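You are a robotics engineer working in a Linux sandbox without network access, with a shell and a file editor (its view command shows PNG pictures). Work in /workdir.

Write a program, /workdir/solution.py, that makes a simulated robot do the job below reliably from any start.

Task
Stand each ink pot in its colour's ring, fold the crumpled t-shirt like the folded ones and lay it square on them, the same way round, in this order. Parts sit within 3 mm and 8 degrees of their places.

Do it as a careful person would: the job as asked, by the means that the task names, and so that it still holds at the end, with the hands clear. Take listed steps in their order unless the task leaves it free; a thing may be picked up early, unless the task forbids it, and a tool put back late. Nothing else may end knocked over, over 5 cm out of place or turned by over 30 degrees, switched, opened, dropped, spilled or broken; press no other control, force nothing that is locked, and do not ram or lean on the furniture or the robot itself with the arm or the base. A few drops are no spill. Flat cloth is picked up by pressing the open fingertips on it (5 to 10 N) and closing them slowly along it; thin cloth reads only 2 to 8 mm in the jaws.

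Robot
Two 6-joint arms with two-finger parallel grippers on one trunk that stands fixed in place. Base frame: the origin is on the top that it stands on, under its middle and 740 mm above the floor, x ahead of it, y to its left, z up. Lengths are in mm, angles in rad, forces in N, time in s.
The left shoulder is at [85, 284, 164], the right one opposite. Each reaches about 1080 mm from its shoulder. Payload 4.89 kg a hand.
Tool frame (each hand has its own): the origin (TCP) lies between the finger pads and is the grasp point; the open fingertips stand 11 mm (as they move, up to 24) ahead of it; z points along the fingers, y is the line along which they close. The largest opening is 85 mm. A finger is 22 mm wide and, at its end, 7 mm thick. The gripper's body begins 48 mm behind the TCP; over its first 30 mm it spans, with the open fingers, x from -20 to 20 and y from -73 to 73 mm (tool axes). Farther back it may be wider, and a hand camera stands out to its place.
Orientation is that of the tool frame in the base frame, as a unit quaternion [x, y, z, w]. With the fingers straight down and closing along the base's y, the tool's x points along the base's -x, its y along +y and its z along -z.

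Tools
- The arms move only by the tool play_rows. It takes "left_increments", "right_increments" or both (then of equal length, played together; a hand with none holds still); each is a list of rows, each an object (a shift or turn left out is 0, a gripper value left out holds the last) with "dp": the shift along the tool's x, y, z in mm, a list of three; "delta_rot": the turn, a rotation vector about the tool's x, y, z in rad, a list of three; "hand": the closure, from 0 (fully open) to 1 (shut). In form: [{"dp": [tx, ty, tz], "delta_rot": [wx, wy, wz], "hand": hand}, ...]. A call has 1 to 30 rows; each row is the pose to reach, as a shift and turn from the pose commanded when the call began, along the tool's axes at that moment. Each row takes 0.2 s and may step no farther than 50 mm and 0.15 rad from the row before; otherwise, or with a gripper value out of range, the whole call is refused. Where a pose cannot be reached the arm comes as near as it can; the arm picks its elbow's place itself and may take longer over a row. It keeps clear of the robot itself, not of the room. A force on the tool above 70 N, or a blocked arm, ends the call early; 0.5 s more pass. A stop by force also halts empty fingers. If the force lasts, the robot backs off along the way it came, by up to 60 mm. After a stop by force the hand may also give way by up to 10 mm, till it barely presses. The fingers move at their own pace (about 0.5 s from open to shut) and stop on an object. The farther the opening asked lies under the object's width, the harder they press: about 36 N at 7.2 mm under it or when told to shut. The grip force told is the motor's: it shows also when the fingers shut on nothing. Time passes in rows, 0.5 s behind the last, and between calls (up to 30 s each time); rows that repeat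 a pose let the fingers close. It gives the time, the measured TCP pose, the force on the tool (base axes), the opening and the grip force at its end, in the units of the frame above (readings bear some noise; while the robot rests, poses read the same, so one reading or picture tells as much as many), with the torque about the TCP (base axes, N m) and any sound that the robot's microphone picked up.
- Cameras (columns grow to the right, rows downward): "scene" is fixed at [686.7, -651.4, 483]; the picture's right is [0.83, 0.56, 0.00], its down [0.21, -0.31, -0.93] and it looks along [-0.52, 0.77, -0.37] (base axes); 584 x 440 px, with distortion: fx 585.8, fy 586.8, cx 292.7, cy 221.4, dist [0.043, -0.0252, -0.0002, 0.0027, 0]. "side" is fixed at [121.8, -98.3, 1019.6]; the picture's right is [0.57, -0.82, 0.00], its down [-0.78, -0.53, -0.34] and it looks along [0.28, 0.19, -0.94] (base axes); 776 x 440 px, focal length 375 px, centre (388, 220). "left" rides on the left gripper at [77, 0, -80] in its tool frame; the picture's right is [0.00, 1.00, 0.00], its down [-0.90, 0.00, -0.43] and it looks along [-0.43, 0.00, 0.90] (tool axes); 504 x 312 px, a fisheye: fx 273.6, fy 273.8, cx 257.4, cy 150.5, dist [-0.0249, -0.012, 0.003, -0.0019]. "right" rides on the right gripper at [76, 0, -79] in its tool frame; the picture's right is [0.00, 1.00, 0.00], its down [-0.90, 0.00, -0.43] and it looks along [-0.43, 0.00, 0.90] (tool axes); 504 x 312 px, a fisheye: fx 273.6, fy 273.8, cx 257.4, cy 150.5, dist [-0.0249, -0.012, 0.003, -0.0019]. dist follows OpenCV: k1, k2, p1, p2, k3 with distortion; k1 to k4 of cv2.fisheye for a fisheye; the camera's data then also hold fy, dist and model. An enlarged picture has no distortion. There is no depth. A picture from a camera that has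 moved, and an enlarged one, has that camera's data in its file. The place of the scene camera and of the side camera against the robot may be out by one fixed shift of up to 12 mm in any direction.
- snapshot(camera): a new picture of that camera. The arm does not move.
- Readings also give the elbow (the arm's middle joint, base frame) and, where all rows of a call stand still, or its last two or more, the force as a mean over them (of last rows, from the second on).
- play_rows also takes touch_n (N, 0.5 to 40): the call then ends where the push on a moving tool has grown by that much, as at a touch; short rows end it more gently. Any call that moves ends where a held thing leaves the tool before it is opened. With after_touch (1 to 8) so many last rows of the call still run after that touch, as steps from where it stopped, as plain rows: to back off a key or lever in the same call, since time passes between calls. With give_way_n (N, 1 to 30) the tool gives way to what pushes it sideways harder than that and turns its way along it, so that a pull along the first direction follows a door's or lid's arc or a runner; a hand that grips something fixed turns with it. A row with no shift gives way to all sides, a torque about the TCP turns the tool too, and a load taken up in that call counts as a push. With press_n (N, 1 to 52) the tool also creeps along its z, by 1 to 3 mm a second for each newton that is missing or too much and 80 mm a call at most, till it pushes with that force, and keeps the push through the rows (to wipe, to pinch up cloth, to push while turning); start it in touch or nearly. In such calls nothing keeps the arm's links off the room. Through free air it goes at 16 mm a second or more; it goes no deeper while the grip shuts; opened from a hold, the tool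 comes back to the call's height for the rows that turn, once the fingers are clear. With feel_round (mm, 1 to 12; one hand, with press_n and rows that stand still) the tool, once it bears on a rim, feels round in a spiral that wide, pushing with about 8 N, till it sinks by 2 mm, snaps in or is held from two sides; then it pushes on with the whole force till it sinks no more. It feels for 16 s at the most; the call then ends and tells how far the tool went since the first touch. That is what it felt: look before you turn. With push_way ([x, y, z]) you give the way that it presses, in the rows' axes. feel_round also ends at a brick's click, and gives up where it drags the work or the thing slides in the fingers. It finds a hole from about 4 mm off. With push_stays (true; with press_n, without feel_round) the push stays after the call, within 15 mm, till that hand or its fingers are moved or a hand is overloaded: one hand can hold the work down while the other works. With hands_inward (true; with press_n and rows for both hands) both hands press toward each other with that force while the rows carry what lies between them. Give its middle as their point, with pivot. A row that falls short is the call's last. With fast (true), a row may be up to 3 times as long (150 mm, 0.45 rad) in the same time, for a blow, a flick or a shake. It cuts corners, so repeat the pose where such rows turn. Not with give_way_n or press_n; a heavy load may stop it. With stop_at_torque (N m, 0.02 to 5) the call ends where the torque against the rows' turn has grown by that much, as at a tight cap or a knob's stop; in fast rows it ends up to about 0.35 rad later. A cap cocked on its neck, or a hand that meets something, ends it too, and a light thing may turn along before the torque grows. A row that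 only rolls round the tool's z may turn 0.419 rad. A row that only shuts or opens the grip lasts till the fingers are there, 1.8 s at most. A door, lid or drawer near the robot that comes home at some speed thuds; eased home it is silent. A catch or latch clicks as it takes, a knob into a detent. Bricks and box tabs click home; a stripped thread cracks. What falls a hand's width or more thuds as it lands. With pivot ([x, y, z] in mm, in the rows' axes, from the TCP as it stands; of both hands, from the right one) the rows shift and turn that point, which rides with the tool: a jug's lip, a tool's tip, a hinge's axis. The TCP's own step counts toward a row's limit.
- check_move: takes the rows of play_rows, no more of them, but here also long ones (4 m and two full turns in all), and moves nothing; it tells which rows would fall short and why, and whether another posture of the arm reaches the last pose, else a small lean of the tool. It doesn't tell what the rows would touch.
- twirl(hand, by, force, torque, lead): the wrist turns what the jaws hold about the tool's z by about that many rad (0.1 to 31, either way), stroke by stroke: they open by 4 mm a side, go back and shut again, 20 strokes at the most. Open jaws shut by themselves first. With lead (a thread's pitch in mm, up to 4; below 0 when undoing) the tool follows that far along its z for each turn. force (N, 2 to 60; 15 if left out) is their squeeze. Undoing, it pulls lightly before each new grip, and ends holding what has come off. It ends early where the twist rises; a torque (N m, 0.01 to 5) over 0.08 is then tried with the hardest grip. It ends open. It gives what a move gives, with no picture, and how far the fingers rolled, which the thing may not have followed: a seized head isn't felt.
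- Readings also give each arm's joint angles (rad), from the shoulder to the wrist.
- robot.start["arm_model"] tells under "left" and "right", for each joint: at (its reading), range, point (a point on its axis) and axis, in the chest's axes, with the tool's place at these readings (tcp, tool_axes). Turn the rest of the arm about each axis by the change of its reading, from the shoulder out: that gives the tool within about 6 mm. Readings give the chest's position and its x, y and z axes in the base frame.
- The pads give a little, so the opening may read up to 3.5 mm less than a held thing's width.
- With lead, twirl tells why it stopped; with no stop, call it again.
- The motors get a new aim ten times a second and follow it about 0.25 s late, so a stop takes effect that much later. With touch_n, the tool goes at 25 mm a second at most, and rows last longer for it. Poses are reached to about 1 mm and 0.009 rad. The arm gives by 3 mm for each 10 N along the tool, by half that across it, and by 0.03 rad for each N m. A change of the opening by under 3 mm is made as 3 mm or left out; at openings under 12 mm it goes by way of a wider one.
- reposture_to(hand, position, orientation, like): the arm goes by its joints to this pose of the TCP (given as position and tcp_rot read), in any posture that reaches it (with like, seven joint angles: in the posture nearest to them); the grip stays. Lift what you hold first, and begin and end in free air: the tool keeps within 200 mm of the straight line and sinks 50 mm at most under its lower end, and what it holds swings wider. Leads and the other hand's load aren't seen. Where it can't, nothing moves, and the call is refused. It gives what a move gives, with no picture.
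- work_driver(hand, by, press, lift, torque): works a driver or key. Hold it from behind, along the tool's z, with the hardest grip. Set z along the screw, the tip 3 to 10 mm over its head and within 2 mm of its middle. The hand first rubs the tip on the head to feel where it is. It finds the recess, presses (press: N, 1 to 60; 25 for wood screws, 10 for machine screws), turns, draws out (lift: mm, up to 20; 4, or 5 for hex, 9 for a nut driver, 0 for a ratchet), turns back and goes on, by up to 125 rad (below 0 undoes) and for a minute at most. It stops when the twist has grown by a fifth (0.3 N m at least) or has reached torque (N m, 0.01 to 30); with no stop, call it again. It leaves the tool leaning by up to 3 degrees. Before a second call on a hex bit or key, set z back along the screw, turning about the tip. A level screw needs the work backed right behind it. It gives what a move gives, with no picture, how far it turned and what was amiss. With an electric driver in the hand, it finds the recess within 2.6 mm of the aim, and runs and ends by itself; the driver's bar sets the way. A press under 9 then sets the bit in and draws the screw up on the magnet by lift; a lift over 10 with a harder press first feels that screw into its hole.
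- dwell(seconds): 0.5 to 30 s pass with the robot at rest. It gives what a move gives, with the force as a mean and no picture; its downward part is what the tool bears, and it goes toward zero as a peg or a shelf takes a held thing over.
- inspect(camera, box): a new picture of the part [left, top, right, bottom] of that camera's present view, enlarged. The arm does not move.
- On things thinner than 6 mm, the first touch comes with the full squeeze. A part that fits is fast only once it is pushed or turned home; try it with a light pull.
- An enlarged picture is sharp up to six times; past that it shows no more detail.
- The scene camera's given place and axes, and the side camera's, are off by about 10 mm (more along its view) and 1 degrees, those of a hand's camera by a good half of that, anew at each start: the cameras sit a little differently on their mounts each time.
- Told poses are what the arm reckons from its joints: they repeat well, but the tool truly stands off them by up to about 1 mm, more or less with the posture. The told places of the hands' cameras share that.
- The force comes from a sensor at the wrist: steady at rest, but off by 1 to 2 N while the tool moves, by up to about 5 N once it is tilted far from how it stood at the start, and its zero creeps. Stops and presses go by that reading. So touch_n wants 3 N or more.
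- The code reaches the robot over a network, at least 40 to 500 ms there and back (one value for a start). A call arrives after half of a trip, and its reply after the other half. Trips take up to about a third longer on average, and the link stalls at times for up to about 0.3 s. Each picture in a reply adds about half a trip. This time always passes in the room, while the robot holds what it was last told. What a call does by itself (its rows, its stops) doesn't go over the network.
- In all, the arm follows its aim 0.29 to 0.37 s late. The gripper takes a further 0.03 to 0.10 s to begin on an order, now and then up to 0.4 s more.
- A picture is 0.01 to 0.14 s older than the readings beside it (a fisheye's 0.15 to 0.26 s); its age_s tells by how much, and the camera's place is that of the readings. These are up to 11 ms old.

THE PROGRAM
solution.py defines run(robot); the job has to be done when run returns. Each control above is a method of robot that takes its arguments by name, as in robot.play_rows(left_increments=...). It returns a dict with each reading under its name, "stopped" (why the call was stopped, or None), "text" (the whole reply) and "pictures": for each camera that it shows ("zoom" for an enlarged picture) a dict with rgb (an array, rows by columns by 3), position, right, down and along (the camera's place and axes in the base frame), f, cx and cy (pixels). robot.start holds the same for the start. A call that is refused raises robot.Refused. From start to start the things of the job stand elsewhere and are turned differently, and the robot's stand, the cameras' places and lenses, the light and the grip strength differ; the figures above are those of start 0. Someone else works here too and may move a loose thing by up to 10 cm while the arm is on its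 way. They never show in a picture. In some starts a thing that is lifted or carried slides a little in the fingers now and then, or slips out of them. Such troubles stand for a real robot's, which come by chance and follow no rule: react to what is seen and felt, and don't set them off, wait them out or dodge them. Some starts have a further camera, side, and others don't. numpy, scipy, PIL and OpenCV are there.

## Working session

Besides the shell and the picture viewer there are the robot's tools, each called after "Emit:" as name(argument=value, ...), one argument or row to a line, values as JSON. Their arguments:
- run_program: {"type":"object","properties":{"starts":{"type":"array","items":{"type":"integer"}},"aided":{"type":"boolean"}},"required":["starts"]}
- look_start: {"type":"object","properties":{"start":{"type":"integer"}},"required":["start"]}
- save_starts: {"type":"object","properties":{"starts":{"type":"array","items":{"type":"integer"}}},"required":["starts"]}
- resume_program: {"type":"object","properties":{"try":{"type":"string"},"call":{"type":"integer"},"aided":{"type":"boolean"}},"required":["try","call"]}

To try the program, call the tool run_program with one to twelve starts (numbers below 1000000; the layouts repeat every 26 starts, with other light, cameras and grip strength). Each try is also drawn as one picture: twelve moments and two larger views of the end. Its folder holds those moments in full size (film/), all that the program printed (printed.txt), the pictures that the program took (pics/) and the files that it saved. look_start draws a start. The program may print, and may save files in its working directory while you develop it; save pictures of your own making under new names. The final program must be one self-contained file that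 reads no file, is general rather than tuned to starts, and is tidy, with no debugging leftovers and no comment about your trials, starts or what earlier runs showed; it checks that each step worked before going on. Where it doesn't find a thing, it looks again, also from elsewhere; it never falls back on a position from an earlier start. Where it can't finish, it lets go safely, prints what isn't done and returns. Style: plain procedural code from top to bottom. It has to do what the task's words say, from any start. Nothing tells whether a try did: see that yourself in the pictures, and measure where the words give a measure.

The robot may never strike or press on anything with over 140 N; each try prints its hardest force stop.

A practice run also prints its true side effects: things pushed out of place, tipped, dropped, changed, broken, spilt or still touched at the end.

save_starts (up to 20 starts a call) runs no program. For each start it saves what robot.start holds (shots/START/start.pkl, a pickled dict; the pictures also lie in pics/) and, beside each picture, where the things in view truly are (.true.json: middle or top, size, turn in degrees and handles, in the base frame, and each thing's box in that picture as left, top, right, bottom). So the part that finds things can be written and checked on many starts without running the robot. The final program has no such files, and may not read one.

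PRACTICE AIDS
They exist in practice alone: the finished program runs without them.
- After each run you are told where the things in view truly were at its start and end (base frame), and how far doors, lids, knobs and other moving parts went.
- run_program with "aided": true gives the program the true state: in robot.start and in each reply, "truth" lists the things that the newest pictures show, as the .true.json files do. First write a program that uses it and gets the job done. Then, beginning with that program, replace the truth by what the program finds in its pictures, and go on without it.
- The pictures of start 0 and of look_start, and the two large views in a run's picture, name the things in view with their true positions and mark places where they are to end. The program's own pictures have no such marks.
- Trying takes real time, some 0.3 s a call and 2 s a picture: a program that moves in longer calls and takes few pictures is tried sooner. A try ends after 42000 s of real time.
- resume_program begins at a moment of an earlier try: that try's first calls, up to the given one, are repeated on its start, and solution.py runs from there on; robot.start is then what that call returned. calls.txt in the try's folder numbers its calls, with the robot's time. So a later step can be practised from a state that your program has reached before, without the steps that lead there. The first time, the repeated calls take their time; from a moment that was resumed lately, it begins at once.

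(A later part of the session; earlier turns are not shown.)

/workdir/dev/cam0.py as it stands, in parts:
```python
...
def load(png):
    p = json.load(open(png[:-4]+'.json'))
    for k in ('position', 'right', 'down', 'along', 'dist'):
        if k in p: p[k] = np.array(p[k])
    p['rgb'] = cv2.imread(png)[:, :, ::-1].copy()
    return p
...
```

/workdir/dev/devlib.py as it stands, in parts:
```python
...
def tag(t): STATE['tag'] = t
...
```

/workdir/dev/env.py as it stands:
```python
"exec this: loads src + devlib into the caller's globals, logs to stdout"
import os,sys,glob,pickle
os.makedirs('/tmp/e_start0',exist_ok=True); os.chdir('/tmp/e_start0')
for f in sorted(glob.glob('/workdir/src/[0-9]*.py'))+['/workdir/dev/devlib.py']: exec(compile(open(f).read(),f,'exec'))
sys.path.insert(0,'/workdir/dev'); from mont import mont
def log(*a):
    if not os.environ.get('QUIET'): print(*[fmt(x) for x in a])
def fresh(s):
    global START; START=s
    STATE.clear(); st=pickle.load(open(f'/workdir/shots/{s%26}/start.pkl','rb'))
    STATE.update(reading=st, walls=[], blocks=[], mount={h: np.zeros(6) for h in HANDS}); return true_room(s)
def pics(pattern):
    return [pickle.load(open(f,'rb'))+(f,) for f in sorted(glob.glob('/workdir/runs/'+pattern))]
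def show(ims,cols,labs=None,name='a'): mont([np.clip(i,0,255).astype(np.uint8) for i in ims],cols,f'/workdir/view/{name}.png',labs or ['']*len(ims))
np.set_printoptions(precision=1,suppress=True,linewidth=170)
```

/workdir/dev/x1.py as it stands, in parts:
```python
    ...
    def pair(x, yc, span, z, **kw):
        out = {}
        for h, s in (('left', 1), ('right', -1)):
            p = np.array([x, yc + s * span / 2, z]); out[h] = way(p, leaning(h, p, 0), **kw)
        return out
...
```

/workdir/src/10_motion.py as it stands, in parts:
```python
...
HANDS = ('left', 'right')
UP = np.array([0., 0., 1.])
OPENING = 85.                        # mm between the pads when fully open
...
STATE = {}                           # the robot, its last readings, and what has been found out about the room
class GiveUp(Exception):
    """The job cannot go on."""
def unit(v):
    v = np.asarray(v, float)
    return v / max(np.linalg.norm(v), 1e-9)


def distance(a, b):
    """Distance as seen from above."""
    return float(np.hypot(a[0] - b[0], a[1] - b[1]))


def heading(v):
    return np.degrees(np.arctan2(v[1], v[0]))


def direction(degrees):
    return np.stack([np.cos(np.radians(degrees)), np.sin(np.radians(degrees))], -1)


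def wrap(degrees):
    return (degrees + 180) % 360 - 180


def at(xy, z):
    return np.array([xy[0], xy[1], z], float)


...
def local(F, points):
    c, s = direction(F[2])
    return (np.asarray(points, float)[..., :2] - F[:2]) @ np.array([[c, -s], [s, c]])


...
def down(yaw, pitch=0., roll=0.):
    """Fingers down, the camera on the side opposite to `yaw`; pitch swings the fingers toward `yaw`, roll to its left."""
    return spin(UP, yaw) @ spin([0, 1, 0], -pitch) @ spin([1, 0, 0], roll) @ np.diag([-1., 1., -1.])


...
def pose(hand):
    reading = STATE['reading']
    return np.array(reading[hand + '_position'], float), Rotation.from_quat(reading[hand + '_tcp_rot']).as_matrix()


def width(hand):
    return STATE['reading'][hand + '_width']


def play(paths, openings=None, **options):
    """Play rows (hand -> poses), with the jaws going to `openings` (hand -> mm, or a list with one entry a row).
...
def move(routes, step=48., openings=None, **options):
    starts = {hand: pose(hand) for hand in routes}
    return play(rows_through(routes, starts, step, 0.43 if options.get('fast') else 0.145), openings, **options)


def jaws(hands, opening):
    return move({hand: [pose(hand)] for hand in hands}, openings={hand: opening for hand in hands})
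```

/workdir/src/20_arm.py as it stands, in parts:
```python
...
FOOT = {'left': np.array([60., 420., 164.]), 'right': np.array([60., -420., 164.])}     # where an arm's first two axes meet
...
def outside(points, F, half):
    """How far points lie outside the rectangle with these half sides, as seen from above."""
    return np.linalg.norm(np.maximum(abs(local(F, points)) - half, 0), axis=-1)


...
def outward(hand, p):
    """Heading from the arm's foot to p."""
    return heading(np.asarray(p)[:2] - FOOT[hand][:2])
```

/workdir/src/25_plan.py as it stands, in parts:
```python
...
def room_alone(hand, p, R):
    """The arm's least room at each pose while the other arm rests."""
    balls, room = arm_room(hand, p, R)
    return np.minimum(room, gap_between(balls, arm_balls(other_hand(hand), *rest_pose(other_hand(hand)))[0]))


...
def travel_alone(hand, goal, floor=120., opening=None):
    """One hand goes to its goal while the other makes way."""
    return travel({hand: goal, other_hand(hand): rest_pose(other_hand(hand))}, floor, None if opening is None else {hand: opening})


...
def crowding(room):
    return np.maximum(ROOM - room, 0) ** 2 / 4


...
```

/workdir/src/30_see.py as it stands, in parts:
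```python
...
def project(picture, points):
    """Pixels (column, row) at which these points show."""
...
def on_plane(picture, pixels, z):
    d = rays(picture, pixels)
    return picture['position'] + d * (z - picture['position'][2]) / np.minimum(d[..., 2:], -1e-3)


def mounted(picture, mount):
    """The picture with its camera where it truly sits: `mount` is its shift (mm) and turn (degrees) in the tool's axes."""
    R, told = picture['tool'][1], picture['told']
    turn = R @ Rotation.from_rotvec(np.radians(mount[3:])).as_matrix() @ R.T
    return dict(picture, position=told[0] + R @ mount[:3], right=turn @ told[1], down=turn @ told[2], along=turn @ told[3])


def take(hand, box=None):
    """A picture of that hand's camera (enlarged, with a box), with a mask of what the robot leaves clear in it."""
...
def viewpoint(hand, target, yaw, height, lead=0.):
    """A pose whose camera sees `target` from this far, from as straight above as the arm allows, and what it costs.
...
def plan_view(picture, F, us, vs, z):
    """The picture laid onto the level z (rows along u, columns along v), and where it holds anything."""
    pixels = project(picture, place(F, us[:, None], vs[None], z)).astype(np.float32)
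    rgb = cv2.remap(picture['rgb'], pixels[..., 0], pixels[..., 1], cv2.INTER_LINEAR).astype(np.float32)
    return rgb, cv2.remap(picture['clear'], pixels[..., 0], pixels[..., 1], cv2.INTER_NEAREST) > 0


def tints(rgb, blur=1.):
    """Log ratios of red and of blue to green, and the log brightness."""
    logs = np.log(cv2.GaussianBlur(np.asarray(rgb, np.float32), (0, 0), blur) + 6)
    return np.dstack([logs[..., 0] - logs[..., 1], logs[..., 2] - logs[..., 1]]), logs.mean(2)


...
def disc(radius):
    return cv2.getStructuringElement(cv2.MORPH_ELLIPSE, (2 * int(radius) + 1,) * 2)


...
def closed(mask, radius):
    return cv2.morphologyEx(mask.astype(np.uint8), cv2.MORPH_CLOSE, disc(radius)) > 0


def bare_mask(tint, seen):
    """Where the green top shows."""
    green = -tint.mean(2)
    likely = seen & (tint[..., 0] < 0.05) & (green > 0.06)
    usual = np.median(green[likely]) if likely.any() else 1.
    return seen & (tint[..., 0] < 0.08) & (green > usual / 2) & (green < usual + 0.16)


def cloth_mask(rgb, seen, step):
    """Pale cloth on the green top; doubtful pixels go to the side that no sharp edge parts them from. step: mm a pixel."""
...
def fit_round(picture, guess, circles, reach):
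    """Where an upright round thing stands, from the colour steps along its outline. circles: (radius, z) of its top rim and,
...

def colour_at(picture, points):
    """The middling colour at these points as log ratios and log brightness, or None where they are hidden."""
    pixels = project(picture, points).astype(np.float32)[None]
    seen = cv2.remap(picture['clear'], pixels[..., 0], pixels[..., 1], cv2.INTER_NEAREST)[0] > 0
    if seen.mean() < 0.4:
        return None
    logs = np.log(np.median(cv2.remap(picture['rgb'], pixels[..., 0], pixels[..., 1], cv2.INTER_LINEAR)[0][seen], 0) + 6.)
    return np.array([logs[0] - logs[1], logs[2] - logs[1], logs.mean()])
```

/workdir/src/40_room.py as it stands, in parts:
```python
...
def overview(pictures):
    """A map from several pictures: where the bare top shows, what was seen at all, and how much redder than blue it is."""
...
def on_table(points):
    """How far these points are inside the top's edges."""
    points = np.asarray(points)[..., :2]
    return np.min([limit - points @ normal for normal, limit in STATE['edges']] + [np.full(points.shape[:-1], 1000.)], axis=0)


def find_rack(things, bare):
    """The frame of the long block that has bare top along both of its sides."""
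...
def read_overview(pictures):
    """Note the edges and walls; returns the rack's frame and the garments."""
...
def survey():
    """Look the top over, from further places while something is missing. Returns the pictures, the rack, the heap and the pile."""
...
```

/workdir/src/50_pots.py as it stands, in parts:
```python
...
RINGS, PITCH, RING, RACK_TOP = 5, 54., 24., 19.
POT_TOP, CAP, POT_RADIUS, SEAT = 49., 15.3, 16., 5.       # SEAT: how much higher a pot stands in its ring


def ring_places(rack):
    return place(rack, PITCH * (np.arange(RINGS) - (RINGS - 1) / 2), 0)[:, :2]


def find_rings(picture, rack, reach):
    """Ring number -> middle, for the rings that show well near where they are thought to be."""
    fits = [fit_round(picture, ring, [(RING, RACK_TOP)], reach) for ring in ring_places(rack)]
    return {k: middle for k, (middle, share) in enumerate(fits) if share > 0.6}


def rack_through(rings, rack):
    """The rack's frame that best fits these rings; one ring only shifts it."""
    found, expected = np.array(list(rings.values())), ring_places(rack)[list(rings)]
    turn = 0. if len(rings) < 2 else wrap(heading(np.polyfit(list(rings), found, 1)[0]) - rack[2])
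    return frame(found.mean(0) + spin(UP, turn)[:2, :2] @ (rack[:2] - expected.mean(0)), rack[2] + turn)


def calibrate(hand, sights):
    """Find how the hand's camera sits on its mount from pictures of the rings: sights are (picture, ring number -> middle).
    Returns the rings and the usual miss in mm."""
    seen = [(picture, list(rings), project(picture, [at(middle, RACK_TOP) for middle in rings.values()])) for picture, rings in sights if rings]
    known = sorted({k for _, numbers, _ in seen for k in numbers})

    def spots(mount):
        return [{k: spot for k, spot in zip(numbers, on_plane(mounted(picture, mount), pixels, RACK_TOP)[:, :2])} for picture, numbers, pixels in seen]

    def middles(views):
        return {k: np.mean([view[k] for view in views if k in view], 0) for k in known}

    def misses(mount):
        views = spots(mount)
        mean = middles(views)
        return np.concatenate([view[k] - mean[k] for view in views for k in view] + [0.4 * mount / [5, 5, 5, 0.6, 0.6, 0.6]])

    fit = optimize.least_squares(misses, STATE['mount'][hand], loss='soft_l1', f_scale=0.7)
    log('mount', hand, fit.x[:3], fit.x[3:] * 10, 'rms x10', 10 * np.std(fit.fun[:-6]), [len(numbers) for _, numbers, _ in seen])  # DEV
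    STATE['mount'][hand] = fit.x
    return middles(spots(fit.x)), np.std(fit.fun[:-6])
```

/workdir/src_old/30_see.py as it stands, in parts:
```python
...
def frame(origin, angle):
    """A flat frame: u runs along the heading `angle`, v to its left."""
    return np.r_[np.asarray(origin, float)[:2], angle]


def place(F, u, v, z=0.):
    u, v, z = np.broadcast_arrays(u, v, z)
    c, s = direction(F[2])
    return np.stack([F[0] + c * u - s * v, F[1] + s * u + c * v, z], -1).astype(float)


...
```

View /workdir/view/a.png

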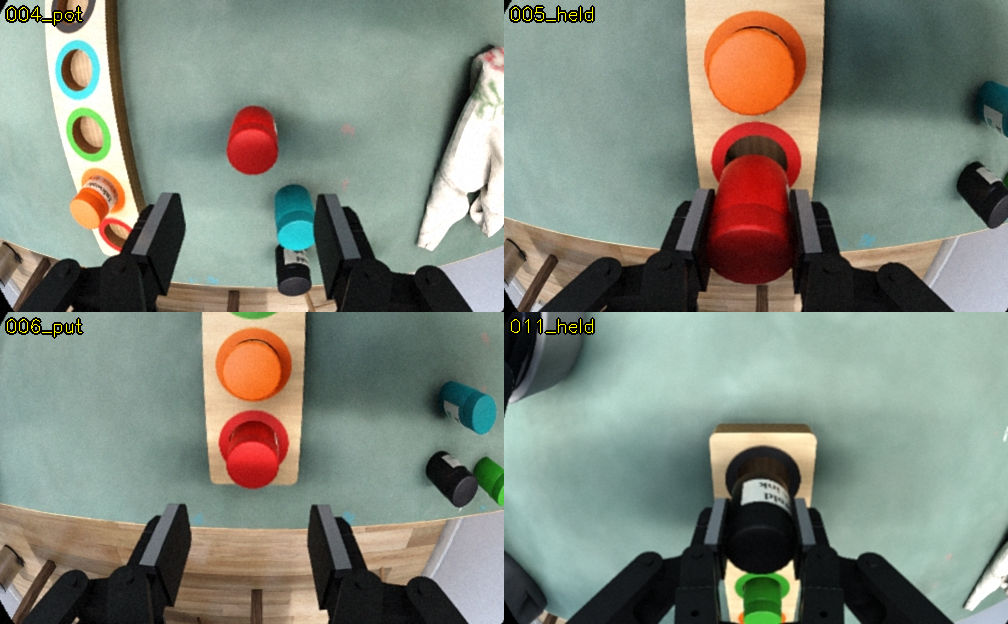

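```bash
cd /workdir; python3 - <<'E'
import re
s=open('src/30_see.py').read()
s=s.replace('''def colour_at(picture, points):''','''def XXcolour_at(picture, points):''')
s=s[:s.index('def XXcolour_at')].rstrip()+'\n'
open('src/30_see.py','w').write(s)

s=open('src/50_pots.py').read()
s=s[:s.index('def calibrate')]
s+='''def calibrate(hand, sights, anchors):
    """Find how the hand's camera sits on its mount from pictures of the rings. sights: (picture, ring number -> middle);
    anchors: where the other hand found the rings. Returns the rings and the usual miss in mm."""
    seen = [(picture, list(rings), project(picture, [at(middle, RACK_TOP) for middle in rings.values()])) for picture, rings in sights]
    known = sorted({k for _, numbers, _ in seen for k in numbers})

    def spots(mount):
        return [dict(zip(numbers, on_plane(mounted(picture, mount), pixels, RACK_TOP)[:, :2])) for picture, numbers, pixels in seen]

    def middles(views):
        return {k: np.mean([view[k] for view in views if k in view], 0) for k in known}

    def misses(mount):
        views = spots(mount)
        mean = middles(views)
        return np.concatenate([view[k] - mean[k] for view in views for k in view] + [0.2 * (mean[k] - anchors[k]) for k in mean if k in anchors]
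                              + [0.4 * mount / [5, 5, 5, 0.6, 0.6, 0.6]])

    fit = optimize.least_squares(misses, STATE['mount'][hand], loss='soft_l1', f_scale=0.7)
    log('mount', hand, fit.x[:3], fit.x[3:] * 10, 'rms x10', 10 * np.std(fit.fun[:-6]), [len(numbers) for _, numbers, _ in seen])  # DEV
    STATE['mount'][hand] = fit.x
    return middles(spots(fit.x))


def study_rack(hand, rack, anchors):
    """Look at the rings from three sides, which places them and shows how the camera sits. Returns the rings and the pictures."""
    tag('rack' + hand[0])  # DEV
    sights = []
    for turn, ranges in ((0, (400, 500, 600)), (70, (220, 320, 450, 580)), (-70, (220, 320, 450, 580)), (35, (300, 450)), (-35, (300, 450))):
        views = [viewpoint(hand, rack, outward(hand, rack) + turn, away, 12) for away in ranges]
        views = [view for cost, view in views if cost < 90]
        if len(sights) == 3 or not views:
            continue
        travel_alone(hand, views[0], opening=OPENING)
        picture = take(hand)
        rings = find_rings(picture, rack, 18)
        if len(rings) > 2:
            sights.append((picture, rings))
            rack = rack if anchors else rack_through(rings, rack)
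    if len(sights) < (1 if anchors else 2):
        return {}, []
    return calibrate(hand, sights, anchors), [mounted(picture, STATE['mount'][hand]) for picture, _ in sights]


def hues(picture, rgb):
    """The colours in part of a picture: vivid ones lie on the unit circle, greys in its middle. Also tells what is darker than the top."""
    all_tints, all_lights = tints(picture['rgb'])
    bare = bare_mask(all_tints, picture['clear'] > 0)
    bare = bare if bare.any() else ~bare
    tint, light = tints(rgb, 0.7)
    away = tint - np.median(all_tints[bare], 0) - [0.2, 0.1]
    return away / np.maximum(np.linalg.norm(away, axis=2, keepdims=True), 0.5), light < np.median(all_lights[bare]) - 0.25


def ring_colour(pictures, ring):
    offsets = np.arange(-30., 31)
    band = abs(np.hypot(offsets[:, None], offsets) - (RING - 3)) < 1
    views = [(picture, *plan_view(picture, frame(ring, 0), offsets, offsets, RACK_TOP)) for picture in pictures]
    colour = np.median(np.vstack([hues(picture, rgb)[0][band & seen] for picture, rgb, seen in views]), 0)
    return unit(colour) * (np.linalg.norm(colour) > 0.7)


def coloured(picture, colour, middle, offsets, z):
    """Where the picture, laid onto the level z about `middle`, shows this colour, and where it shows anything."""
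    rgb, seen = plan_view(picture, frame(middle, 0), offsets, offsets, z)
    hue, dark = hues(picture, rgb)
    return seen & (np.linalg.norm(hue - colour, axis=2) < 0.42 - 0.17 * (not colour.any())) & (dark | colour.any()), seen


def find_pot(picture, colour, near, reach):
    """Where a pot of this colour stands on the table within `reach` of a place, or None."""
    offsets = np.arange(-reach - 20., reach + 20, 2)
    grid = place(frame(near, 0), offsets[:, None], offsets[None])[..., :2]
    like = coloured(picture, colour, near, offsets, POT_TOP)[0]
    share = cv2.filter2D(like.astype(np.float32), -1, disc(6) / disc(6).sum())
    labels, count = ndimage.label((share > 0.8) & (outside(grid, STATE['rack'], RACK_HALF) > 4) & (on_table(grid) > -10))
    best = 0.55, None
    for k in 1 + np.argsort(-np.bincount(labels.ravel())[1:])[:5]:
        # The cap is the end of the patch that lies farthest from the camera.
        patch = grid[labels == k]
        away = np.linalg.norm(patch - picture['position'][:2], axis=1)
        middle, agreed = fit_round(picture, patch[away > away.max() - 10].mean(0), [(CAP, POT_TOP), (POT_RADIUS, 0)], 9)
        if agreed > best[0] and outside(middle, STATE['rack'], RACK_HALF) > 10:
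            best = agreed, middle
    return best[1]


def stands_in_ring(picture, colour, ring):
    """Whether a cap of this colour shows over the ring, in a picture taken from the side."""
    offsets = np.arange(-24., 25)
    like, seen = coloured(picture, colour, ring, offsets, POT_TOP + SEAT)
    cap = seen & (np.hypot(offsets[:, None], offsets) < CAP - 3)
    return cap.sum() > 100 and like[cap].mean() > 0.8


def plan_pot(pot, ring, neighbours, hands):
    """The hand, and its rotations at the pot and at the ring, that leave most room to the fingers and the arm."""
    options = []
    yaws = np.arange(0, 360, 10)
    at_ring = STATE['rack'][2] + np.array([0, 20, -20, 40, -40, 180, 160, 200, 140, 220])
    for hand in hands:
        for pitch in (0, 18, -18):
            costs = []
            for spot, turns in ((pot, yaws), (ring, at_ring)):
                R = np.array([down(yaw, pitch) for yaw in turns])
                room = np.minimum(*[room_alone(hand, np.tile(at(spot, z), (len(R), 1)), R) for z in (GRIP_HEIGHT, LOOK_HEIGHT)])
                costs.append(crowding(room) + abs(wrap(turns - outward(hand, spot))) ** 2 / 1500)
            for n, yaw in enumerate(yaws):
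                fingers = [frame(pot + side * (POT_OPENING / 2 + 7) * direction(yaw + 90), yaw) for side in (1, -1)]
                gap = min((outside(neighbours[:, :2], F, [11, 7]) - neighbours[:, 2]).min() for F in fingers)
                costs[0][n] += max(18 - gap, 0) ** 2 / 3
            total = costs[0][:, None] + costs[1] + abs(wrap(yaws[:, None] - at_ring)) / 20 + abs(wrap(2 * (at_ring - at_ring[0]))) / 10
            i, j = np.unravel_index(total.argmin(), total.shape)
            options.append((total.min() + 2 * abs(pitch) + 25 * (hand != hands[0]), hand, down(yaws[i], pitch), down(at_ring[j], pitch)))
    log('pot plan', [(o[0], o[1][0]) for o in options])  # DEV
    return min(options, key=lambda option: option[0])


def neighbours_of(k, pots, heap):
    """What the fingers must keep off near pot k, as x, y and radius."""
    rack = place(STATE['rack'], *np.meshgrid(np.arange(-130, 131, 20), (-22, 22)), 4.).reshape(-1, 3)
    return np.vstack([rack, np.c_[heap, np.full(len(heap), 4.)]] + [at(pot, POT_RADIUS) for n, pot in pots.items() if n != k and pot is not None])


def search_pots(hands, colours, pots, wanted):
    """Look about the rack, from place after place, till the wanted pots are found."""
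    tag('search')  # DEV
    for u, v in ((0, 0), (0, 170), (0, -170), (-170, 100), (170, 100), (-170, -100), (170, -100)):
        target = place(STATE['rack'], u, v)
        cost, view, hand = min(((*viewpoint(hand, target, outward(hand, target), 400, 12), hand) for hand in hands), key=lambda o: o[0])
        if all(pots[k] is not None for k in wanted):
            return
        if cost < 90:
            travel_alone(hand, view, opening=OPENING)
            picture = take(hand)
            pots.update({k: find_pot(picture, colours[k], target, 350) for k in wanted if pots[k] is None})


def pick_pot(k, hands, colours, pots, heap):
    """Close in on pot k, looking again on the way, and grip it. Returns the hand and its rotation for the ring, or None."""
    tag('pot')  # DEV
    cost, hand, R, R_ring = plan_pot(pots[k], ring_places(STATE['rack'])[k], neighbours_of(k, pots, heap), hands)
    if cost > 400:
        raise GiveUp('an ink pot is out of reach')
    travel_alone(hand, (at(pots[k], LOOK_HEIGHT), R), CARRY_HEIGHT, POT_OPENING)
    for height in (GRIP_HEIGHT + 40, GRIP_HEIGHT):
        picture, expected = take(hand), pots[k]
        pots[k] = find_pot(picture, colours[k], expected, 130)
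        log('pot', k, pots[k], 'truth', dev_pot(pots[k]))  # DEV
        if pots[k] is None or distance(pots[k], expected) > 15:
            move({hand: [(at(pose(hand)[0], LOOK_HEIGHT), R)]})
            return None
        over = at(pots[k], pose(hand)[0][2]), R
        if height > GRIP_HEIGHT:
            why = move({hand: [over, (at(pots[k], height), R), (at(pots[k], height), R)]}, 30)
        else:
            why = move({hand: [over, (at(pots[k], height), R)]}, 14, touch_n=6)
        if why:
            break
    if not why:
        jaws([hand], 0)
    if why or abs(width(hand) - 2 * POT_RADIUS) > 3.5:
        jaws([hand], POT_OPENING)
        move({hand: [(at(pose(hand)[0], LOOK_HEIGHT), R)]})
        return None
    return hand, R_ring


def holds_pot(hand):
    return width(hand) > POT_RADIUS


def seat_pot(hand, k, R):
    """Carry the held pot to ring k and lower it in. Returns whether it went in; the fingers stay shut."""
    tag('ring')  # DEV
    for attempt in range(3):
        ring = ring_places(STATE['rack'])[k]
        if attempt == 0:
            travel_alone(hand, (at(ring, LOOK_HEIGHT + 10), R), CARRY_HEIGHT)
        else:
            move({hand: [(at(pose(hand)[0], CARRY_HEIGHT), R), (at(ring, LOOK_HEIGHT + 10), R)]})
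        if not holds_pot(hand):
            return False
        ring, agreed = fit_round(take(hand), ring, [(RING, RACK_TOP)], 6)
        log('ring', k, ring, 'expected', ring_places(STATE['rack'])[k])  # DEV
        if agreed < 0.5:
            refind_rack(hand)
            continue
        seated = GRIP_HEIGHT + SEAT
        move({hand: [(at(ring, seated + 45), R), (at(ring, seated + 30), R)]}, 30)
        move({hand: [(at(ring, seated + 22), R), (at(ring, seated - 8), R)]}, 8, touch_n=6)
        if holds_pot(hand) and pose(hand)[0][2] > seated + 4:
            play({hand: [pose(hand)] * 3}, press_n=10, feel_round=7, push_way=(R.T @ -UP).tolist())
        if pose(hand)[0][2] < seated + 9 or not holds_pot(hand):
            return holds_pot(hand)
    return False


def refind_rack(hand):
    """The rack is not where it was: find it from higher up."""
    tag('rack')  # DEV
    old = STATE['rack']
    travel_alone(hand, viewpoint(hand, old, outward(hand, old), 420, 15)[1], CARRY_HEIGHT)
    picture = take(hand)
    bare, seen, _ = overview([picture])
    rack = find_rack(ndimage.binary_fill_holes(closed(seen & ~bare & (on_table(MAP) > 12), 3)), bare)
    for guess in [old] if rack is None else [frame(rack, old[2] + wrap(2 * (rack[2] - old[2])) / 2), old]:
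        rings = find_rings(picture, guess, 16)
        if rings:
            STATE['rack'] = rack_through(rings, guess)
            return


def put_pot_down(hand, spot):
    R = pose(hand)[1]
    move({hand: [(at(pose(hand)[0], CARRY_HEIGHT), R), (at(spot, CARRY_HEIGHT), R), (at(spot, GRIP_HEIGHT + 30), R)]})
    move({hand: [(at(spot, GRIP_HEIGHT - 6), R)]}, 8, touch_n=5)


def check_pots(hands, colours):
    """The numbers of the rings in which the right pot is seen to stand."""
    tag('check')  # DEV
    standing = set()
    for side in (1, -1):
        target = place(STATE['rack'], 0, side * 170)
        cost, view, hand = min(((*viewpoint(hand, target, STATE['rack'][2] + turn, 260), hand) for hand in hands for turn in (0, 180)), key=lambda o: o[0])
        if cost < 90 and len(standing) < RINGS:
            travel_alone(hand, view, opening=OPENING)
            picture = take(hand)
            standing |= {k for k, ring in enumerate(ring_places(STATE['rack'])) if stands_in_ring(picture, colours[k], ring)}
    return standing


def stand_pots(pictures, rack, heap):
    """Stand each pot in the ring of its colour. Returns how many are not seen in their rings afterwards."""
    hands, anchors, close = [], {}, []
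    for hand in sorted(HANDS, key=lambda hand: distance(rack, FOOT[hand])):
        rings, views = study_rack(hand, rack, anchors)
        if rings and not anchors:
            anchors, rack = rings, rack_through(rings, rack)
        hands, close = hands + [hand] * (len(views) > 1), close + views
    if not anchors:
        raise GiveUp('the rings of the rack were not found')
    STATE['rack'] = rack
    colours = [ring_colour(close, ring) for ring in ring_places(rack)]
    pots = dict.fromkeys(range(RINGS))
    for picture in close + [mounted(picture, STATE['mount'][picture['hand']]) for picture in pictures]:
        pots.update({k: find_pot(picture, colours[k], rack, 400) for k in pots if pots[k] is None})
    log('colours x10', [10 * c for c in colours], 'pots', pots)  # DEV
    for _ in range(2):
        for _ in range(3 * RINGS):
            search_pots(hands, colours, pots, list(pots))
            pots = {k: pot for k, pot in pots.items() if pot is not None}
            if not pots:
                break
            k = max(pots, key=lambda k: min([distance(pots[k], pots[n]) for n in pots if n != k] + [200]))
            grip = pick_pot(k, hands, colours, pots, heap)
            if grip is None:
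                continue
            hand, R = grip
            if seat_pot(hand, k, R):
                del pots[k]
            elif holds_pot(hand):
                put_pot_down(hand, pots[k])
            else:
                pots[k] = None
            p, R = pose(hand)
            move({hand: [(p, R), (at(p, max(p[2], LOOK_HEIGHT)), R)]}, openings={hand: POT_OPENING})
        pots = dict.fromkeys(set(range(RINGS)) - check_pots(hands, colours))
        if not pots:
            break
    return len(pots)
'''
s=s.replace("# SEAT: how much higher a pot stands in its ring\n","# SEAT: how much higher a pot stands in its ring\nPOT_OPENING, GRIP_HEIGHT, CARRY_HEIGHT, LOOK_HEIGHT = 48., 42., 112., 125.\n")
s=s.replace("Returns the rings and the usual miss in mm.","Returns the rings.")
open('src/50_pots.py','w').write(s)
open('dev/devlib.py','a').write('''def dev_pot(p):
    P = [np.array(t['centre']) for n, t in STATE.get('truth', {}).items() if n.endswith(' ink pot')]
    return None if p is None or not P else min((q[:2] - p for q in P), key=np.linalg.norm)
''')
E
cat > /tmp/c.py <<'E'
exec(open('/workdir/dev/env.py').read())
_log=log
def log(*a):
    if a[0] not in('   round','rack','patches') or os.environ.get('R'): _log(*a)
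COL=('black','teal','green','orange','red')
import time
for s in (0,3,22,9,2,8,4,1):
    fresh(s); m,racks=pickle.load(open(f'/workdir/runs/029_start{s}/mount.pkl','rb')); rack=STATE['rack']=racks['right']
    read_overview([p for p,r,t,f in pics(f'029_start{s}/my/*survey.pkl')][:3])
    D=[(mounted(p,m[p['hand']]),t,f) for p,r,t,f in pics(f'029_start{s}/my/*rack?.pkl')+pics(f'029_start{s}/my/*survey.pkl')]
    colours=[ring_colour([d[0] for d in D[:6]],r) for r in ring_places(rack)]
    print(s,[np.round(c,2).tolist() for c in colours]); names=COL if not colours[0].any() else COL[::-1]
    T=D[5][1]
    for p,t,f in D:
        out=[]; t0=time.time()
        for c,n in zip(colours,names):
            q=find_pot(p,c,rack,400); out.append('-' if q is None else str(np.round(q-T[n+' ink pot']['centre'][:2],1)))
        print('   ',f[-14:],*out, [int(stands_in_ring(p,c,r)) for c,r in zip(colours,ring_places(rack))], round(time.time()-t0,1))
E
python3 /tmp/c.py
```

```text
0 [[0.0, -0.0], [-1.0, 0.0], [-0.6, -0.8], [0.47, -0.88], [0.99, -0.14]]
    /003_rackr.pkl [-0.5  1.8] - [0.1 1.3] [0.  1.4] [-0.6  0.2] [0, 0, 0, 1, 0] 0.5
    /004_rackr.pkl [-0.3  1. ] - - - - [0, 0, 0, 1, 0] 0.4
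    /005_rackr.pkl [-0.1  0.9] [ 0.7 -0.1] - - [-0.8  0.4] [0, 0, 0, 1, 0] 0.4
    /006_rackl.pkl [-2.7  0.9] - - - [-3.5  3.1] [0, 0, 0, 1, 0] 0.4
    /007_rackl.pkl [-3.   0.7] [-4.1  2.3] [-4.5  0.6] - - [0, 0, 0, 1, 0] 0.5
    /008_rackl.pkl [-2.4  0.2] - [-3.1 -1.2] [-1.6 -1.6] - [0, 0, 0, 1, 0] 0.4
    001_survey.pkl [5.  5.4] [4.4 4.3] [4.4 3.3] [6.2 2.1] [3.3 7.6] [0, 0, 0, 0, 0] 0.5
    002_survey.pkl [-1.7  2. ] [-1.  -0.2] [-0.9  1.7] [-1.1  2.1] - [0, 0, 0, 1, 0] 0.5
3 [[0.0, -0.0], [-1.0, 0.02], [-0.62, -0.78], [0.5, -0.87], [0.99, -0.12]]
    /003_rackr.pkl [-0.4 -0.8] - [-0.3 -0.6] [-1.3 -0.1] - [0, 0, 0, 1, 0] 0.4
    /004_rackr.pkl - - - - [-0.3 -1.5] [0, 0, 0, 1, 0] 0.3
    /005_rackr.pkl - [-0.3 -0.4] - - - [0, 0, 0, 1, 0] 0.3
    /006_rackl.pkl - [ 2.4 -0.8] [ 0.  -0.1] - - [0, 0, 0, 1, 0] 0.4
    /007_rackl.pkl [ 1.8 -0.7] [ 0.7 -1.2] - - - [0, 0, 0, 1, 0] 0.4
    /008_rackl.pkl [ 1.5 -0.9] [ 0.6 -1.4] - - - [0, 0, 0, 1, 0] 0.4
    001_survey.pkl - [-2.5 -5. ] - [-4.  -4.7] - [0, 0, 0, 0, 0] 0.4
    002_survey.pkl [1.4 0.3] [-1.5  1.8] [0.9 1.2] [-0.3 -0.2] [2.7 0.4] [0, 0, 0, 1, 0] 0.4
22 [[0.0, -0.0], [-1.0, 0.03], [-0.54, -0.84], [0.41, -0.91], [0.99, -0.15]]
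    /003_rackr.pkl [-0.9  1.2] [0.2 1.3] [2.6 1.6] [0.1 1.8] - [0, 0, 0, 1, 0] 0.4
    /004_rackr.pkl - - [ 1.  -0.3] - - [0, 0, 0, 1, 0] 0.5
    /005_rackr.pkl - [0.4 1.1] [1.1 0.5] - [1.9 1.2] [0, 0, 0, 1, 0] 0.4
    /006_rackl.pkl - - [0.4 3. ] - - [0, 0, 0, 1, 0] 0.4
    /007_rackl.pkl - [-1.2  3.3] - [-2.6  3.7] - [0, 0, 0, 1, 0] 0.4
    /008_rackl.pkl - - - [-2.6  1.1] - [0, 0, 0, 0, 0] 0.4
    001_survey.pkl - [2.  2.6] [1.6 2.8] [0.4 1.8] [ 1.1 -1.7] [0, 0, 0, 0, 0] 0.4
    002_survey.pkl - [-0.1  0.2] [1.2 0.3] [-0.4  1.1] [0.8 1. ] [0, 0, 0, 1, 0] 0.5
9 [[0.99, -0.12], [0.45, -0.89], [-0.62, -0.79], [-1.0, 0.02], [0.0, -0.0]]
    /005_rackr.pkl [1.  0.3] - [0.7 0.5] - [0.6 1. ] [0, 1, 0, 0, 0] 0.4
    /006_rackr.pkl [ 0.4 -0.2] - [0.9 0.2] [-2.  -1.1] [0.5 0.2] [0, 1, 0, 0, 0] 0.4
    /007_rackr.pkl - [1.2 0.5] [1.3 0.5] - - [0, 1, 0, 0, 0] 0.3
    /008_rackl.pkl [0.1 0.9] - [-0.1 -0.5] [ 0.2 -0.1] [-0.2 -0.2] [0, 1, 0, 0, 0] 0.4
    /009_rackl.pkl - - [0.4 0.8] - - [0, 1, 0, 0, 0] 0.4
    /010_rackl.pkl - - [0.4 0.9] - - [0, 1, 0, 0, 0] 0.4
    001_survey.pkl [-1.7 -1.2] - [-3.  -3.8] [-1.9 -1.6] [-2.7 -3.1] [0, 0, 0, 0, 0] 0.4
    002_survey.pkl [ 2.5 -1.8] [ 1.5 -0.9] [ 0.2 -1.2] [-0.5 -2. ] [ 0.3 -2.3] [0, 1, 0, 0, 0] 0.4
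    003_survey.pkl - - - - - [0, 0, 0, 0, 0] 0.3
    004_survey.pkl [1.2 1.7] [1.9 2.4] - [0.3 1.7] - [0, 0, 0, 0, 0] 0.4
2 [[0.99, -0.17], [0.45, -0.89], [-0.61, -0.79], [-1.0, -0.01], [-0.0, -0.0]]
    /005_rackr.pkl - [-3.3  4.4] [0.4 4.5] [-0.6  3.2] [-1.5  2.7] [0, 1, 0, 0, 0] 0.5
    /006_rackr.pkl - - [0.4 4.8] [-0.5  3.2] [-1.9  4.5] [0, 1, 0, 0, 0] 0.4
    /007_rackr.pkl - - - [-0.3  3.2] [-1.7  4.1] [0, 1, 0, 0, 0] 0.4
    /008_rackl.pkl [-1.6  2.5] [-1.2  3.6] - [-0.2  1.7] [-0.6  1.1] [0, 1, 0, 0, 0] 0.4
    /009_rackl.pkl - - - [-0.   2.1] - [0, 1, 0, 0, 0] 0.4
    /010_rackl.pkl - - [1.  1.2] - - [0, 1, 0, 0, 0] 0.4
    001_survey.pkl [-1.2  2.3] [0.4 3.7] [2.7 3. ] [0.6 2.1] [0.3 1.6] [0, 0, 0, 0, 0] 0.4
    002_survey.pkl - [-11.6  11.3] - [-7.9  8.6] - [0, 0, 0, 0, 0] 0.4
    003_survey.pkl - [0.4 2.1] [2.7 2.9] [2.1 3.3] [1.2 1.3] [0, 0, 0, 0, 0] 0.4
    004_survey.pkl - - [-2.3  5.4] [-3.2  5.3] - [0, 0, 0, 0, 0] 0.4
8 [[0.0, -0.0], [-1.0, 0.02], [-0.55, -0.83], [0.49, -0.87], [0.99, -0.13]]
    /003_rackr.pkl [-0.8  0.2] [-0.7  1.1] [-0.8  1. ] [-0.7 -0.8] [-0.7  1. ] [0, 0, 0, 1, 0] 0.5
    /004_rackr.pkl [-0.4  0.5] - [-0.6  0.8] - - [0, 0, 0, 1, 0] 0.4
    /005_rackr.pkl - [-1.2  1.4] [-0.9  0.7] - [-0.9  0.8] [0, 0, 0, 1, 0] 0.4
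    /006_rackl.pkl - [-0.5 -0.2] [-0.4  0.2] - - [0, 0, 0, 1, 0] 0.4
    /007_rackl.pkl [-0.   0.1] - [-0.6 -0.1] - [-0.1  0.5] [0, 0, 0, 1, 0] 0.4
    /008_rackl.pkl [ 0.6 -2.1] - - - - [0, 0, 0, 1, 0] 0.4
    001_survey.pkl [2.2 4.2] [0.7 3.1] [1.  1.4] - [1.6 2.2] [0, 0, 0, 0, 0] 0.4
    002_survey.pkl [-2.4  1.2] [-1.9  2.5] [-1.9  2.4] [-2.5  0.1] [-2.2  1.7] [0, 0, 0, 1, 0] 0.4
4 [[0.0, -0.0], [-1.0, 0.0], [-0.59, -0.8], [0.45, -0.89], [0.99, -0.15]]
    /003_rackr.pkl [0.6 0.8] [0.6 1. ] [1.2 1.2] [0.7 1.3] [0.6 1. ] [0, 0, 0, 1, 0] 0.5
    /004_rackr.pkl [-0.2  0.9] - - [-0.   0.5] - [0, 0, 0, 0, 0] 0.4
    /005_rackr.pkl [-0.1  1.7] - - [0.7 0.8] - [0, 0, 0, 1, 0] 0.4
    /006_rackl.pkl [-1.3  3.2] - - [-2.   1.7] - [0, 0, 0, 1, 0] 0.4
    /007_rackl.pkl [-1.6  3.1] - - [-1.8  1.2] [-3.1 -0.2] [0, 0, 0, 1, 0] 0.4
    /008_rackl.pkl - - - - [-3.5 -1.4] [0, 0, 0, 0, 0] 0.4
    001_survey.pkl [4.9 4.3] - [2.2 3.6] - [3.5 0.6] [0, 0, 0, 0, 0] 0.5
    002_survey.pkl [-0.3  1.9] [-1.   1.5] [-0.4  2.3] [-1.2  1.6] [-0.4  0.7] [0, 0, 0, 1, 0] 0.5
1 [[0.99, -0.14], [0.47, -0.88], [-0.6, -0.8], [-1.0, -0.01], [0.0, -0.0]]
    /005_rackr.pkl [0.6 0.2] - - [ 0.4 -0.1] - [0, 1, 0, 0, 0] 0.4
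    /006_rackr.pkl [-0.1  0.6] - [-0.8  1.9] [-0.5  0.6] - [0, 1, 0, 0, 0] 0.4
    /007_rackr.pkl - - - - - [0, 1, 0, 0, 0] 0.3
    /008_rackl.pkl [0.6 0.5] - [0.2 1.2] [0.2 0.4] [1.  0.6] [0, 1, 0, 0, 0] 0.4
    /009_rackl.pkl - - - - - [0, 1, 0, 0, 0] 0.4
    /010_rackl.pkl [ 0.1 -0.6] - - [-0.7 -0.7] [-0.2  0.3] [0, 0, 0, 0, 0] 0.5
    001_survey.pkl [-2.9 -0.5] - [-4.1  0.3] [-4.1 -0.9] [-3.4  1.5] [0, 0, 0, 0, 0] 0.4
    002_survey.pkl [-0.5 -2.2] [-0.6 -0.4] - [-1.8 -2.3] - [0, 1, 0, 0, 0] 0.4
    003_survey.pkl - - - - - [0, 0, 0, 0, 0] 0.3
    004_survey.pkl [ 2.8 -0.4] - [3.9 1.3] [1.6 3. ] [4.  0.8] [0, 1, 0, 0, 0] 0.4
```

```bash
cd /workdir; python3 - <<'E'
s=open('src/50_pots.py').read()
s=s.replace("""    return cap.sum() > 100 and like[cap].mean() > 0.8
""","""    middle, agreed = fit_round(picture, ring, [(CAP, POT_TOP + SEAT), (POT_RADIUS, RACK_TOP)], 6)
    log('  in ring?', 100 * like[cap].mean(), middle - ring, 100 * agreed)  # DEV
    return cap.sum() > 100 and like[cap].mean() > 0.8 and agreed > 0.5 and distance(middle, ring) < 6
""")
open('src/50_pots.py','w').write(s)
E
cat > src/60_cloth.py <<'E'


# ---------------------------------------------------------------- seeing cloth

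PIXEL = 1.5                          # mm, in the views from above that outlines are taken from


def cloth_patch(pictures, middle, z, keep_off=()):
    """The patch of cloth about `middle`, put together from these pictures: its points, its outline (anticlockwise),
    how vivid it is at each point, and the share of the outline that was in plain view. None if there is no cloth."""
    offsets = np.arange(-340, 340, PIXEL)
    grid = place(frame(middle, 0), offsets[:, None], offsets[None])[..., :2]
    free = np.all([on_table(grid) > -5] + [outside(grid, F, half) > 6 for F, half in keep_off], axis=0)
    cloth, known, vivid = np.zeros(free.shape, bool), np.zeros(free.shape, bool), np.zeros(free.shape)
    for picture in pictures:
        rgb, seen = plan_view(picture, frame(middle, 0), offsets, offsets, z)
        new = ndimage.binary_erosion(seen, iterations=3) & ~known
        cloth[new] = cloth_mask(rgb, seen & free, PIXEL)[new]
        vivid[new] = np.linalg.norm(tints(rgb)[0] - [0.04, -0.07], axis=2)[new]
        known |= new
    labels, count = ndimage.label(ndimage.binary_fill_holes(cloth))
    if not count:
        return None
    mask = labels == 1 + np.argmax(ndimage.sum(np.exp(-(offsets[:, None] ** 2 + offsets ** 2) / 150 ** 2), labels, range(1, count + 1)))
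    j, i = max(cv2.findContours(mask.astype(np.uint8), cv2.RETR_EXTERNAL, cv2.CHAIN_APPROX_NONE)[0], key=len)[:, 0].T
    outline = grid[i, j]
    turning = cv2.contourArea(outline.astype(np.float32), True)
    return {'points': grid[mask], 'outline': outline[::1 if turning > 0 else -1], 'vivid': vivid[mask],
            'plain': ndimage.binary_erosion(known, iterations=3)[i, j].mean(), 'area': mask.sum() * PIXEL ** 2}


def find_sleeves(outline):
    """The sleeves are the lobes at both ends of the longest stretch of outline without a notch, which is the shoulder line.
    Returns a pinch (x, y, closing) on the left and on the right one, as seen from the shoulders; or None."""
    hull = np.sort(cv2.convexHull(outline.astype(np.float32), returnPoints=False)[:, 0])
    notches = []
    for a, b in zip(hull, np.r_[hull[1:], hull[0] + len(outline)]):
        stretch = outline[np.arange(a, b + 1) % len(outline)]
        depths = local(frame(stretch[0], heading(stretch[-1] - stretch[0])), stretch)[:, 1]
        if depths.max() > 20:
            notches.append((a, b, stretch[depths.argmax()]))
    if len(notches) < 2:
        return None
    before, after = max(zip(notches, notches[1:] + notches[:1]), key=lambda pair: (pair[1][0] - pair[0][1]) % len(outline))
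    shoulders = np.roll(outline, -before[1], 0)[:(after[0] - before[1]) % len(outline) + 1]
    pinches = []
    for line, armpit, inward in ((shoulders, before[2], 90), (shoulders[::-1], after[2], -90)):
        # The sleeve's upper edge runs straight from the shoulder to the corner of the cuff.
        away = np.linalg.norm(line - line[0], axis=1)
        upper = line[np.argmax(away > 55):np.argmax(away > 105) + 1]
        F = frame(upper.mean(0), heading(upper[-1] - upper[0]))
        q = local(F, line[:np.argmax(away > 55) + 1])
        corner = q[abs(q[:, 1]) < 12, 0].min()
        pinches.append(np.r_[place(F, corner + 24, np.sign(inward) * 15)[:2], F[2] + inward])
    return pinches


def find_pile(patch):
    """The pile's frame, with u toward the collar, and its half sides."""
    middle, sides, angle = cv2.minAreaRect(patch['outline'].astype(np.float32))
    F, half = frame(middle, angle + 90 * (sides[1] > sides[0])), np.array([max(sides), min(sides)]) / 2
    q = local(F, patch['points'])
    # The neck is scooped out of the collar end, and the print lies toward the other.
    scoops = [(side * q[abs(abs(q[:, 1]) - 55) < 15, 0]).max() - (side * q[abs(q[:, 1]) < 15, 0]).max() for side in (1, -1)]
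    printed = (patch['vivid'] > 0.35) & (abs(q) < half - 20).all(1)
    votes = (scoops[0] - scoops[1]) / 8 - (q[printed, 0].mean() / 25 if printed.sum() > 100 else 0)
    log('pile', F, 2 * half, 'scoops', scoops, 'votes x10', 10 * votes)  # DEV
    return frame(F, F[2] + 180 * (votes < 0)), half
E
cat > /tmp/d.py <<'E'
exec(open('/workdir/dev/env.py').read())
_log=log
def log(*a):
    if a[0] not in('   round','rack','patches') or os.environ.get('R'): _log(*a)
ims=[]
for s in (0,3,22,9,2,8,4,1):
    T=fresh(s); m,racks=pickle.load(open(f'/workdir/runs/029_start{s}/mount.pkl','rb')); rack=STATE['rack']=racks['right']
    read_overview([p for p,r,t,f in pics(f'029_start{s}/my/*survey.pkl')][:3])
    for p,r,t,f in pics(f'029_start{s}/my/*heap.pkl'):
        p=mounted(p,m['left']); t=t['crumpled cream t-shirt']; c=np.array(t['centre'][:2])
        P=cloth_patch([p],c,8); pin=find_sleeves(P['outline']); print(s,P['plain'],P['area']/100)
        oc=np.array(t['own_corners']); a=heading(oc[3]-oc[2])+65.2
        F=frame(c,a); us=np.arange(-150,150,1.); im=plan_view(p,F,us,us,8)[0].astype(np.uint8).copy()
        px=lambda q: tuple(int(v) for v in (local(F,q)+150)[::-1])
        for q in P['outline']: cv2.circle(im,px(q),0,(255,0,255))
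        for q in ((303,320),(378,120)): cv2.circle(im,px(place(F,*(np.array(q)-[307,216]))),3,(0,0,255),-1)
        for q in pin: cv2.line(im,px(q[:2]-24*direction(q[2])),px(q[:2]+24*direction(q[2])),(255,0,0),2); print('   ',local(F,q)+[307,216],round(wrap(q[2]-a)))
        ims.append(im)
    for p,r,t,f in pics(f'029_start{s}/my/*pile.pkl'):
        p=mounted(p,m['left']); P=cloth_patch([p],place(T,362,615),38)
        F,half=find_pile(P); print('    pile err',local(T,F)-[362,615],round(wrap(F[2]-T[2]-181),1),P['plain'])
show(ims,4)
E
python3 /tmp/d.py
```

```text
0 1.0 419.2875
    [286.4 317.9] -43
    [379.2 107.8] 78
pile [361.1, 619.4, 2.7] [218.1, 181.3] scoops [-0.6, 10.5] votes x10 -23.6
    pile err [-0.9  4.4] 1.7 1.0
3 1.0 422.19
    [289.9 315.2] -44
    [375.7 100.8] 76
pile [312.5, 462.5, 180.0] [219.0, 183.0] scoops [10.5, -1.5] votes x10 24.5
    pile err [ 0.5 -2.5] -1.0 1.0
22 1.0 424.8675
    [285.8 315.1] -43
    [376.6 102.4] 79
pile [261.3, 615.3, 1.4] [219.2, 182.5] scoops [-1.3, 9.9] votes x10 -24.2
    pile err [-0.7  0.3] 0.4 1.0
9 1.0 416.88
    [288.4 316.6] -45
    [373.2 103.5] 77
pile [758.7, 461.9, 136.0] [220.4, 181.8] scoops [10.7, -1.7] votes x10 25.4
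    pile err [-2.1 -2.5] 0.0 1.0
2 1.0 426.42
    [281.2 316.3] -46
    [374.9 104.5] 78
pile [1070.8, 780.0, 136.2] [223.4, 198.4] scoops [6.9, -0.1] votes x10 20.0
    pile err [-6.3 -6.7] 0.2 1.0
8 1.0 423.8325
    [291.4 318.3] -45
    [376.9 104.5] 79
pile [363.8, 615.6, 0.9] [217.3, 181.3] scoops [-0.9, 10.0] votes x10 -23.0
    pile err [1.8 0.6] -0.1 1.0
4 1.0 418.545
    [282.4 313.3] -42
    [377.2 105.3] 77
pile [361.8, 616.7, 2.4] [218.9, 180.2] scoops [-1.5, 10.5] votes x10 -24.9
    pile err [-0.2  1.7] 1.4 1.0
1 1.0 416.1375
    [288.3 319.2] -44
    [375.2 107. ] 77
pile [827.9, 534.1, 135.0] [220.6, 185.6] scoops [7.4, 0.0] votes x10 19.5
    pile err [-4.2 -3. ] -1.0 1.0
```

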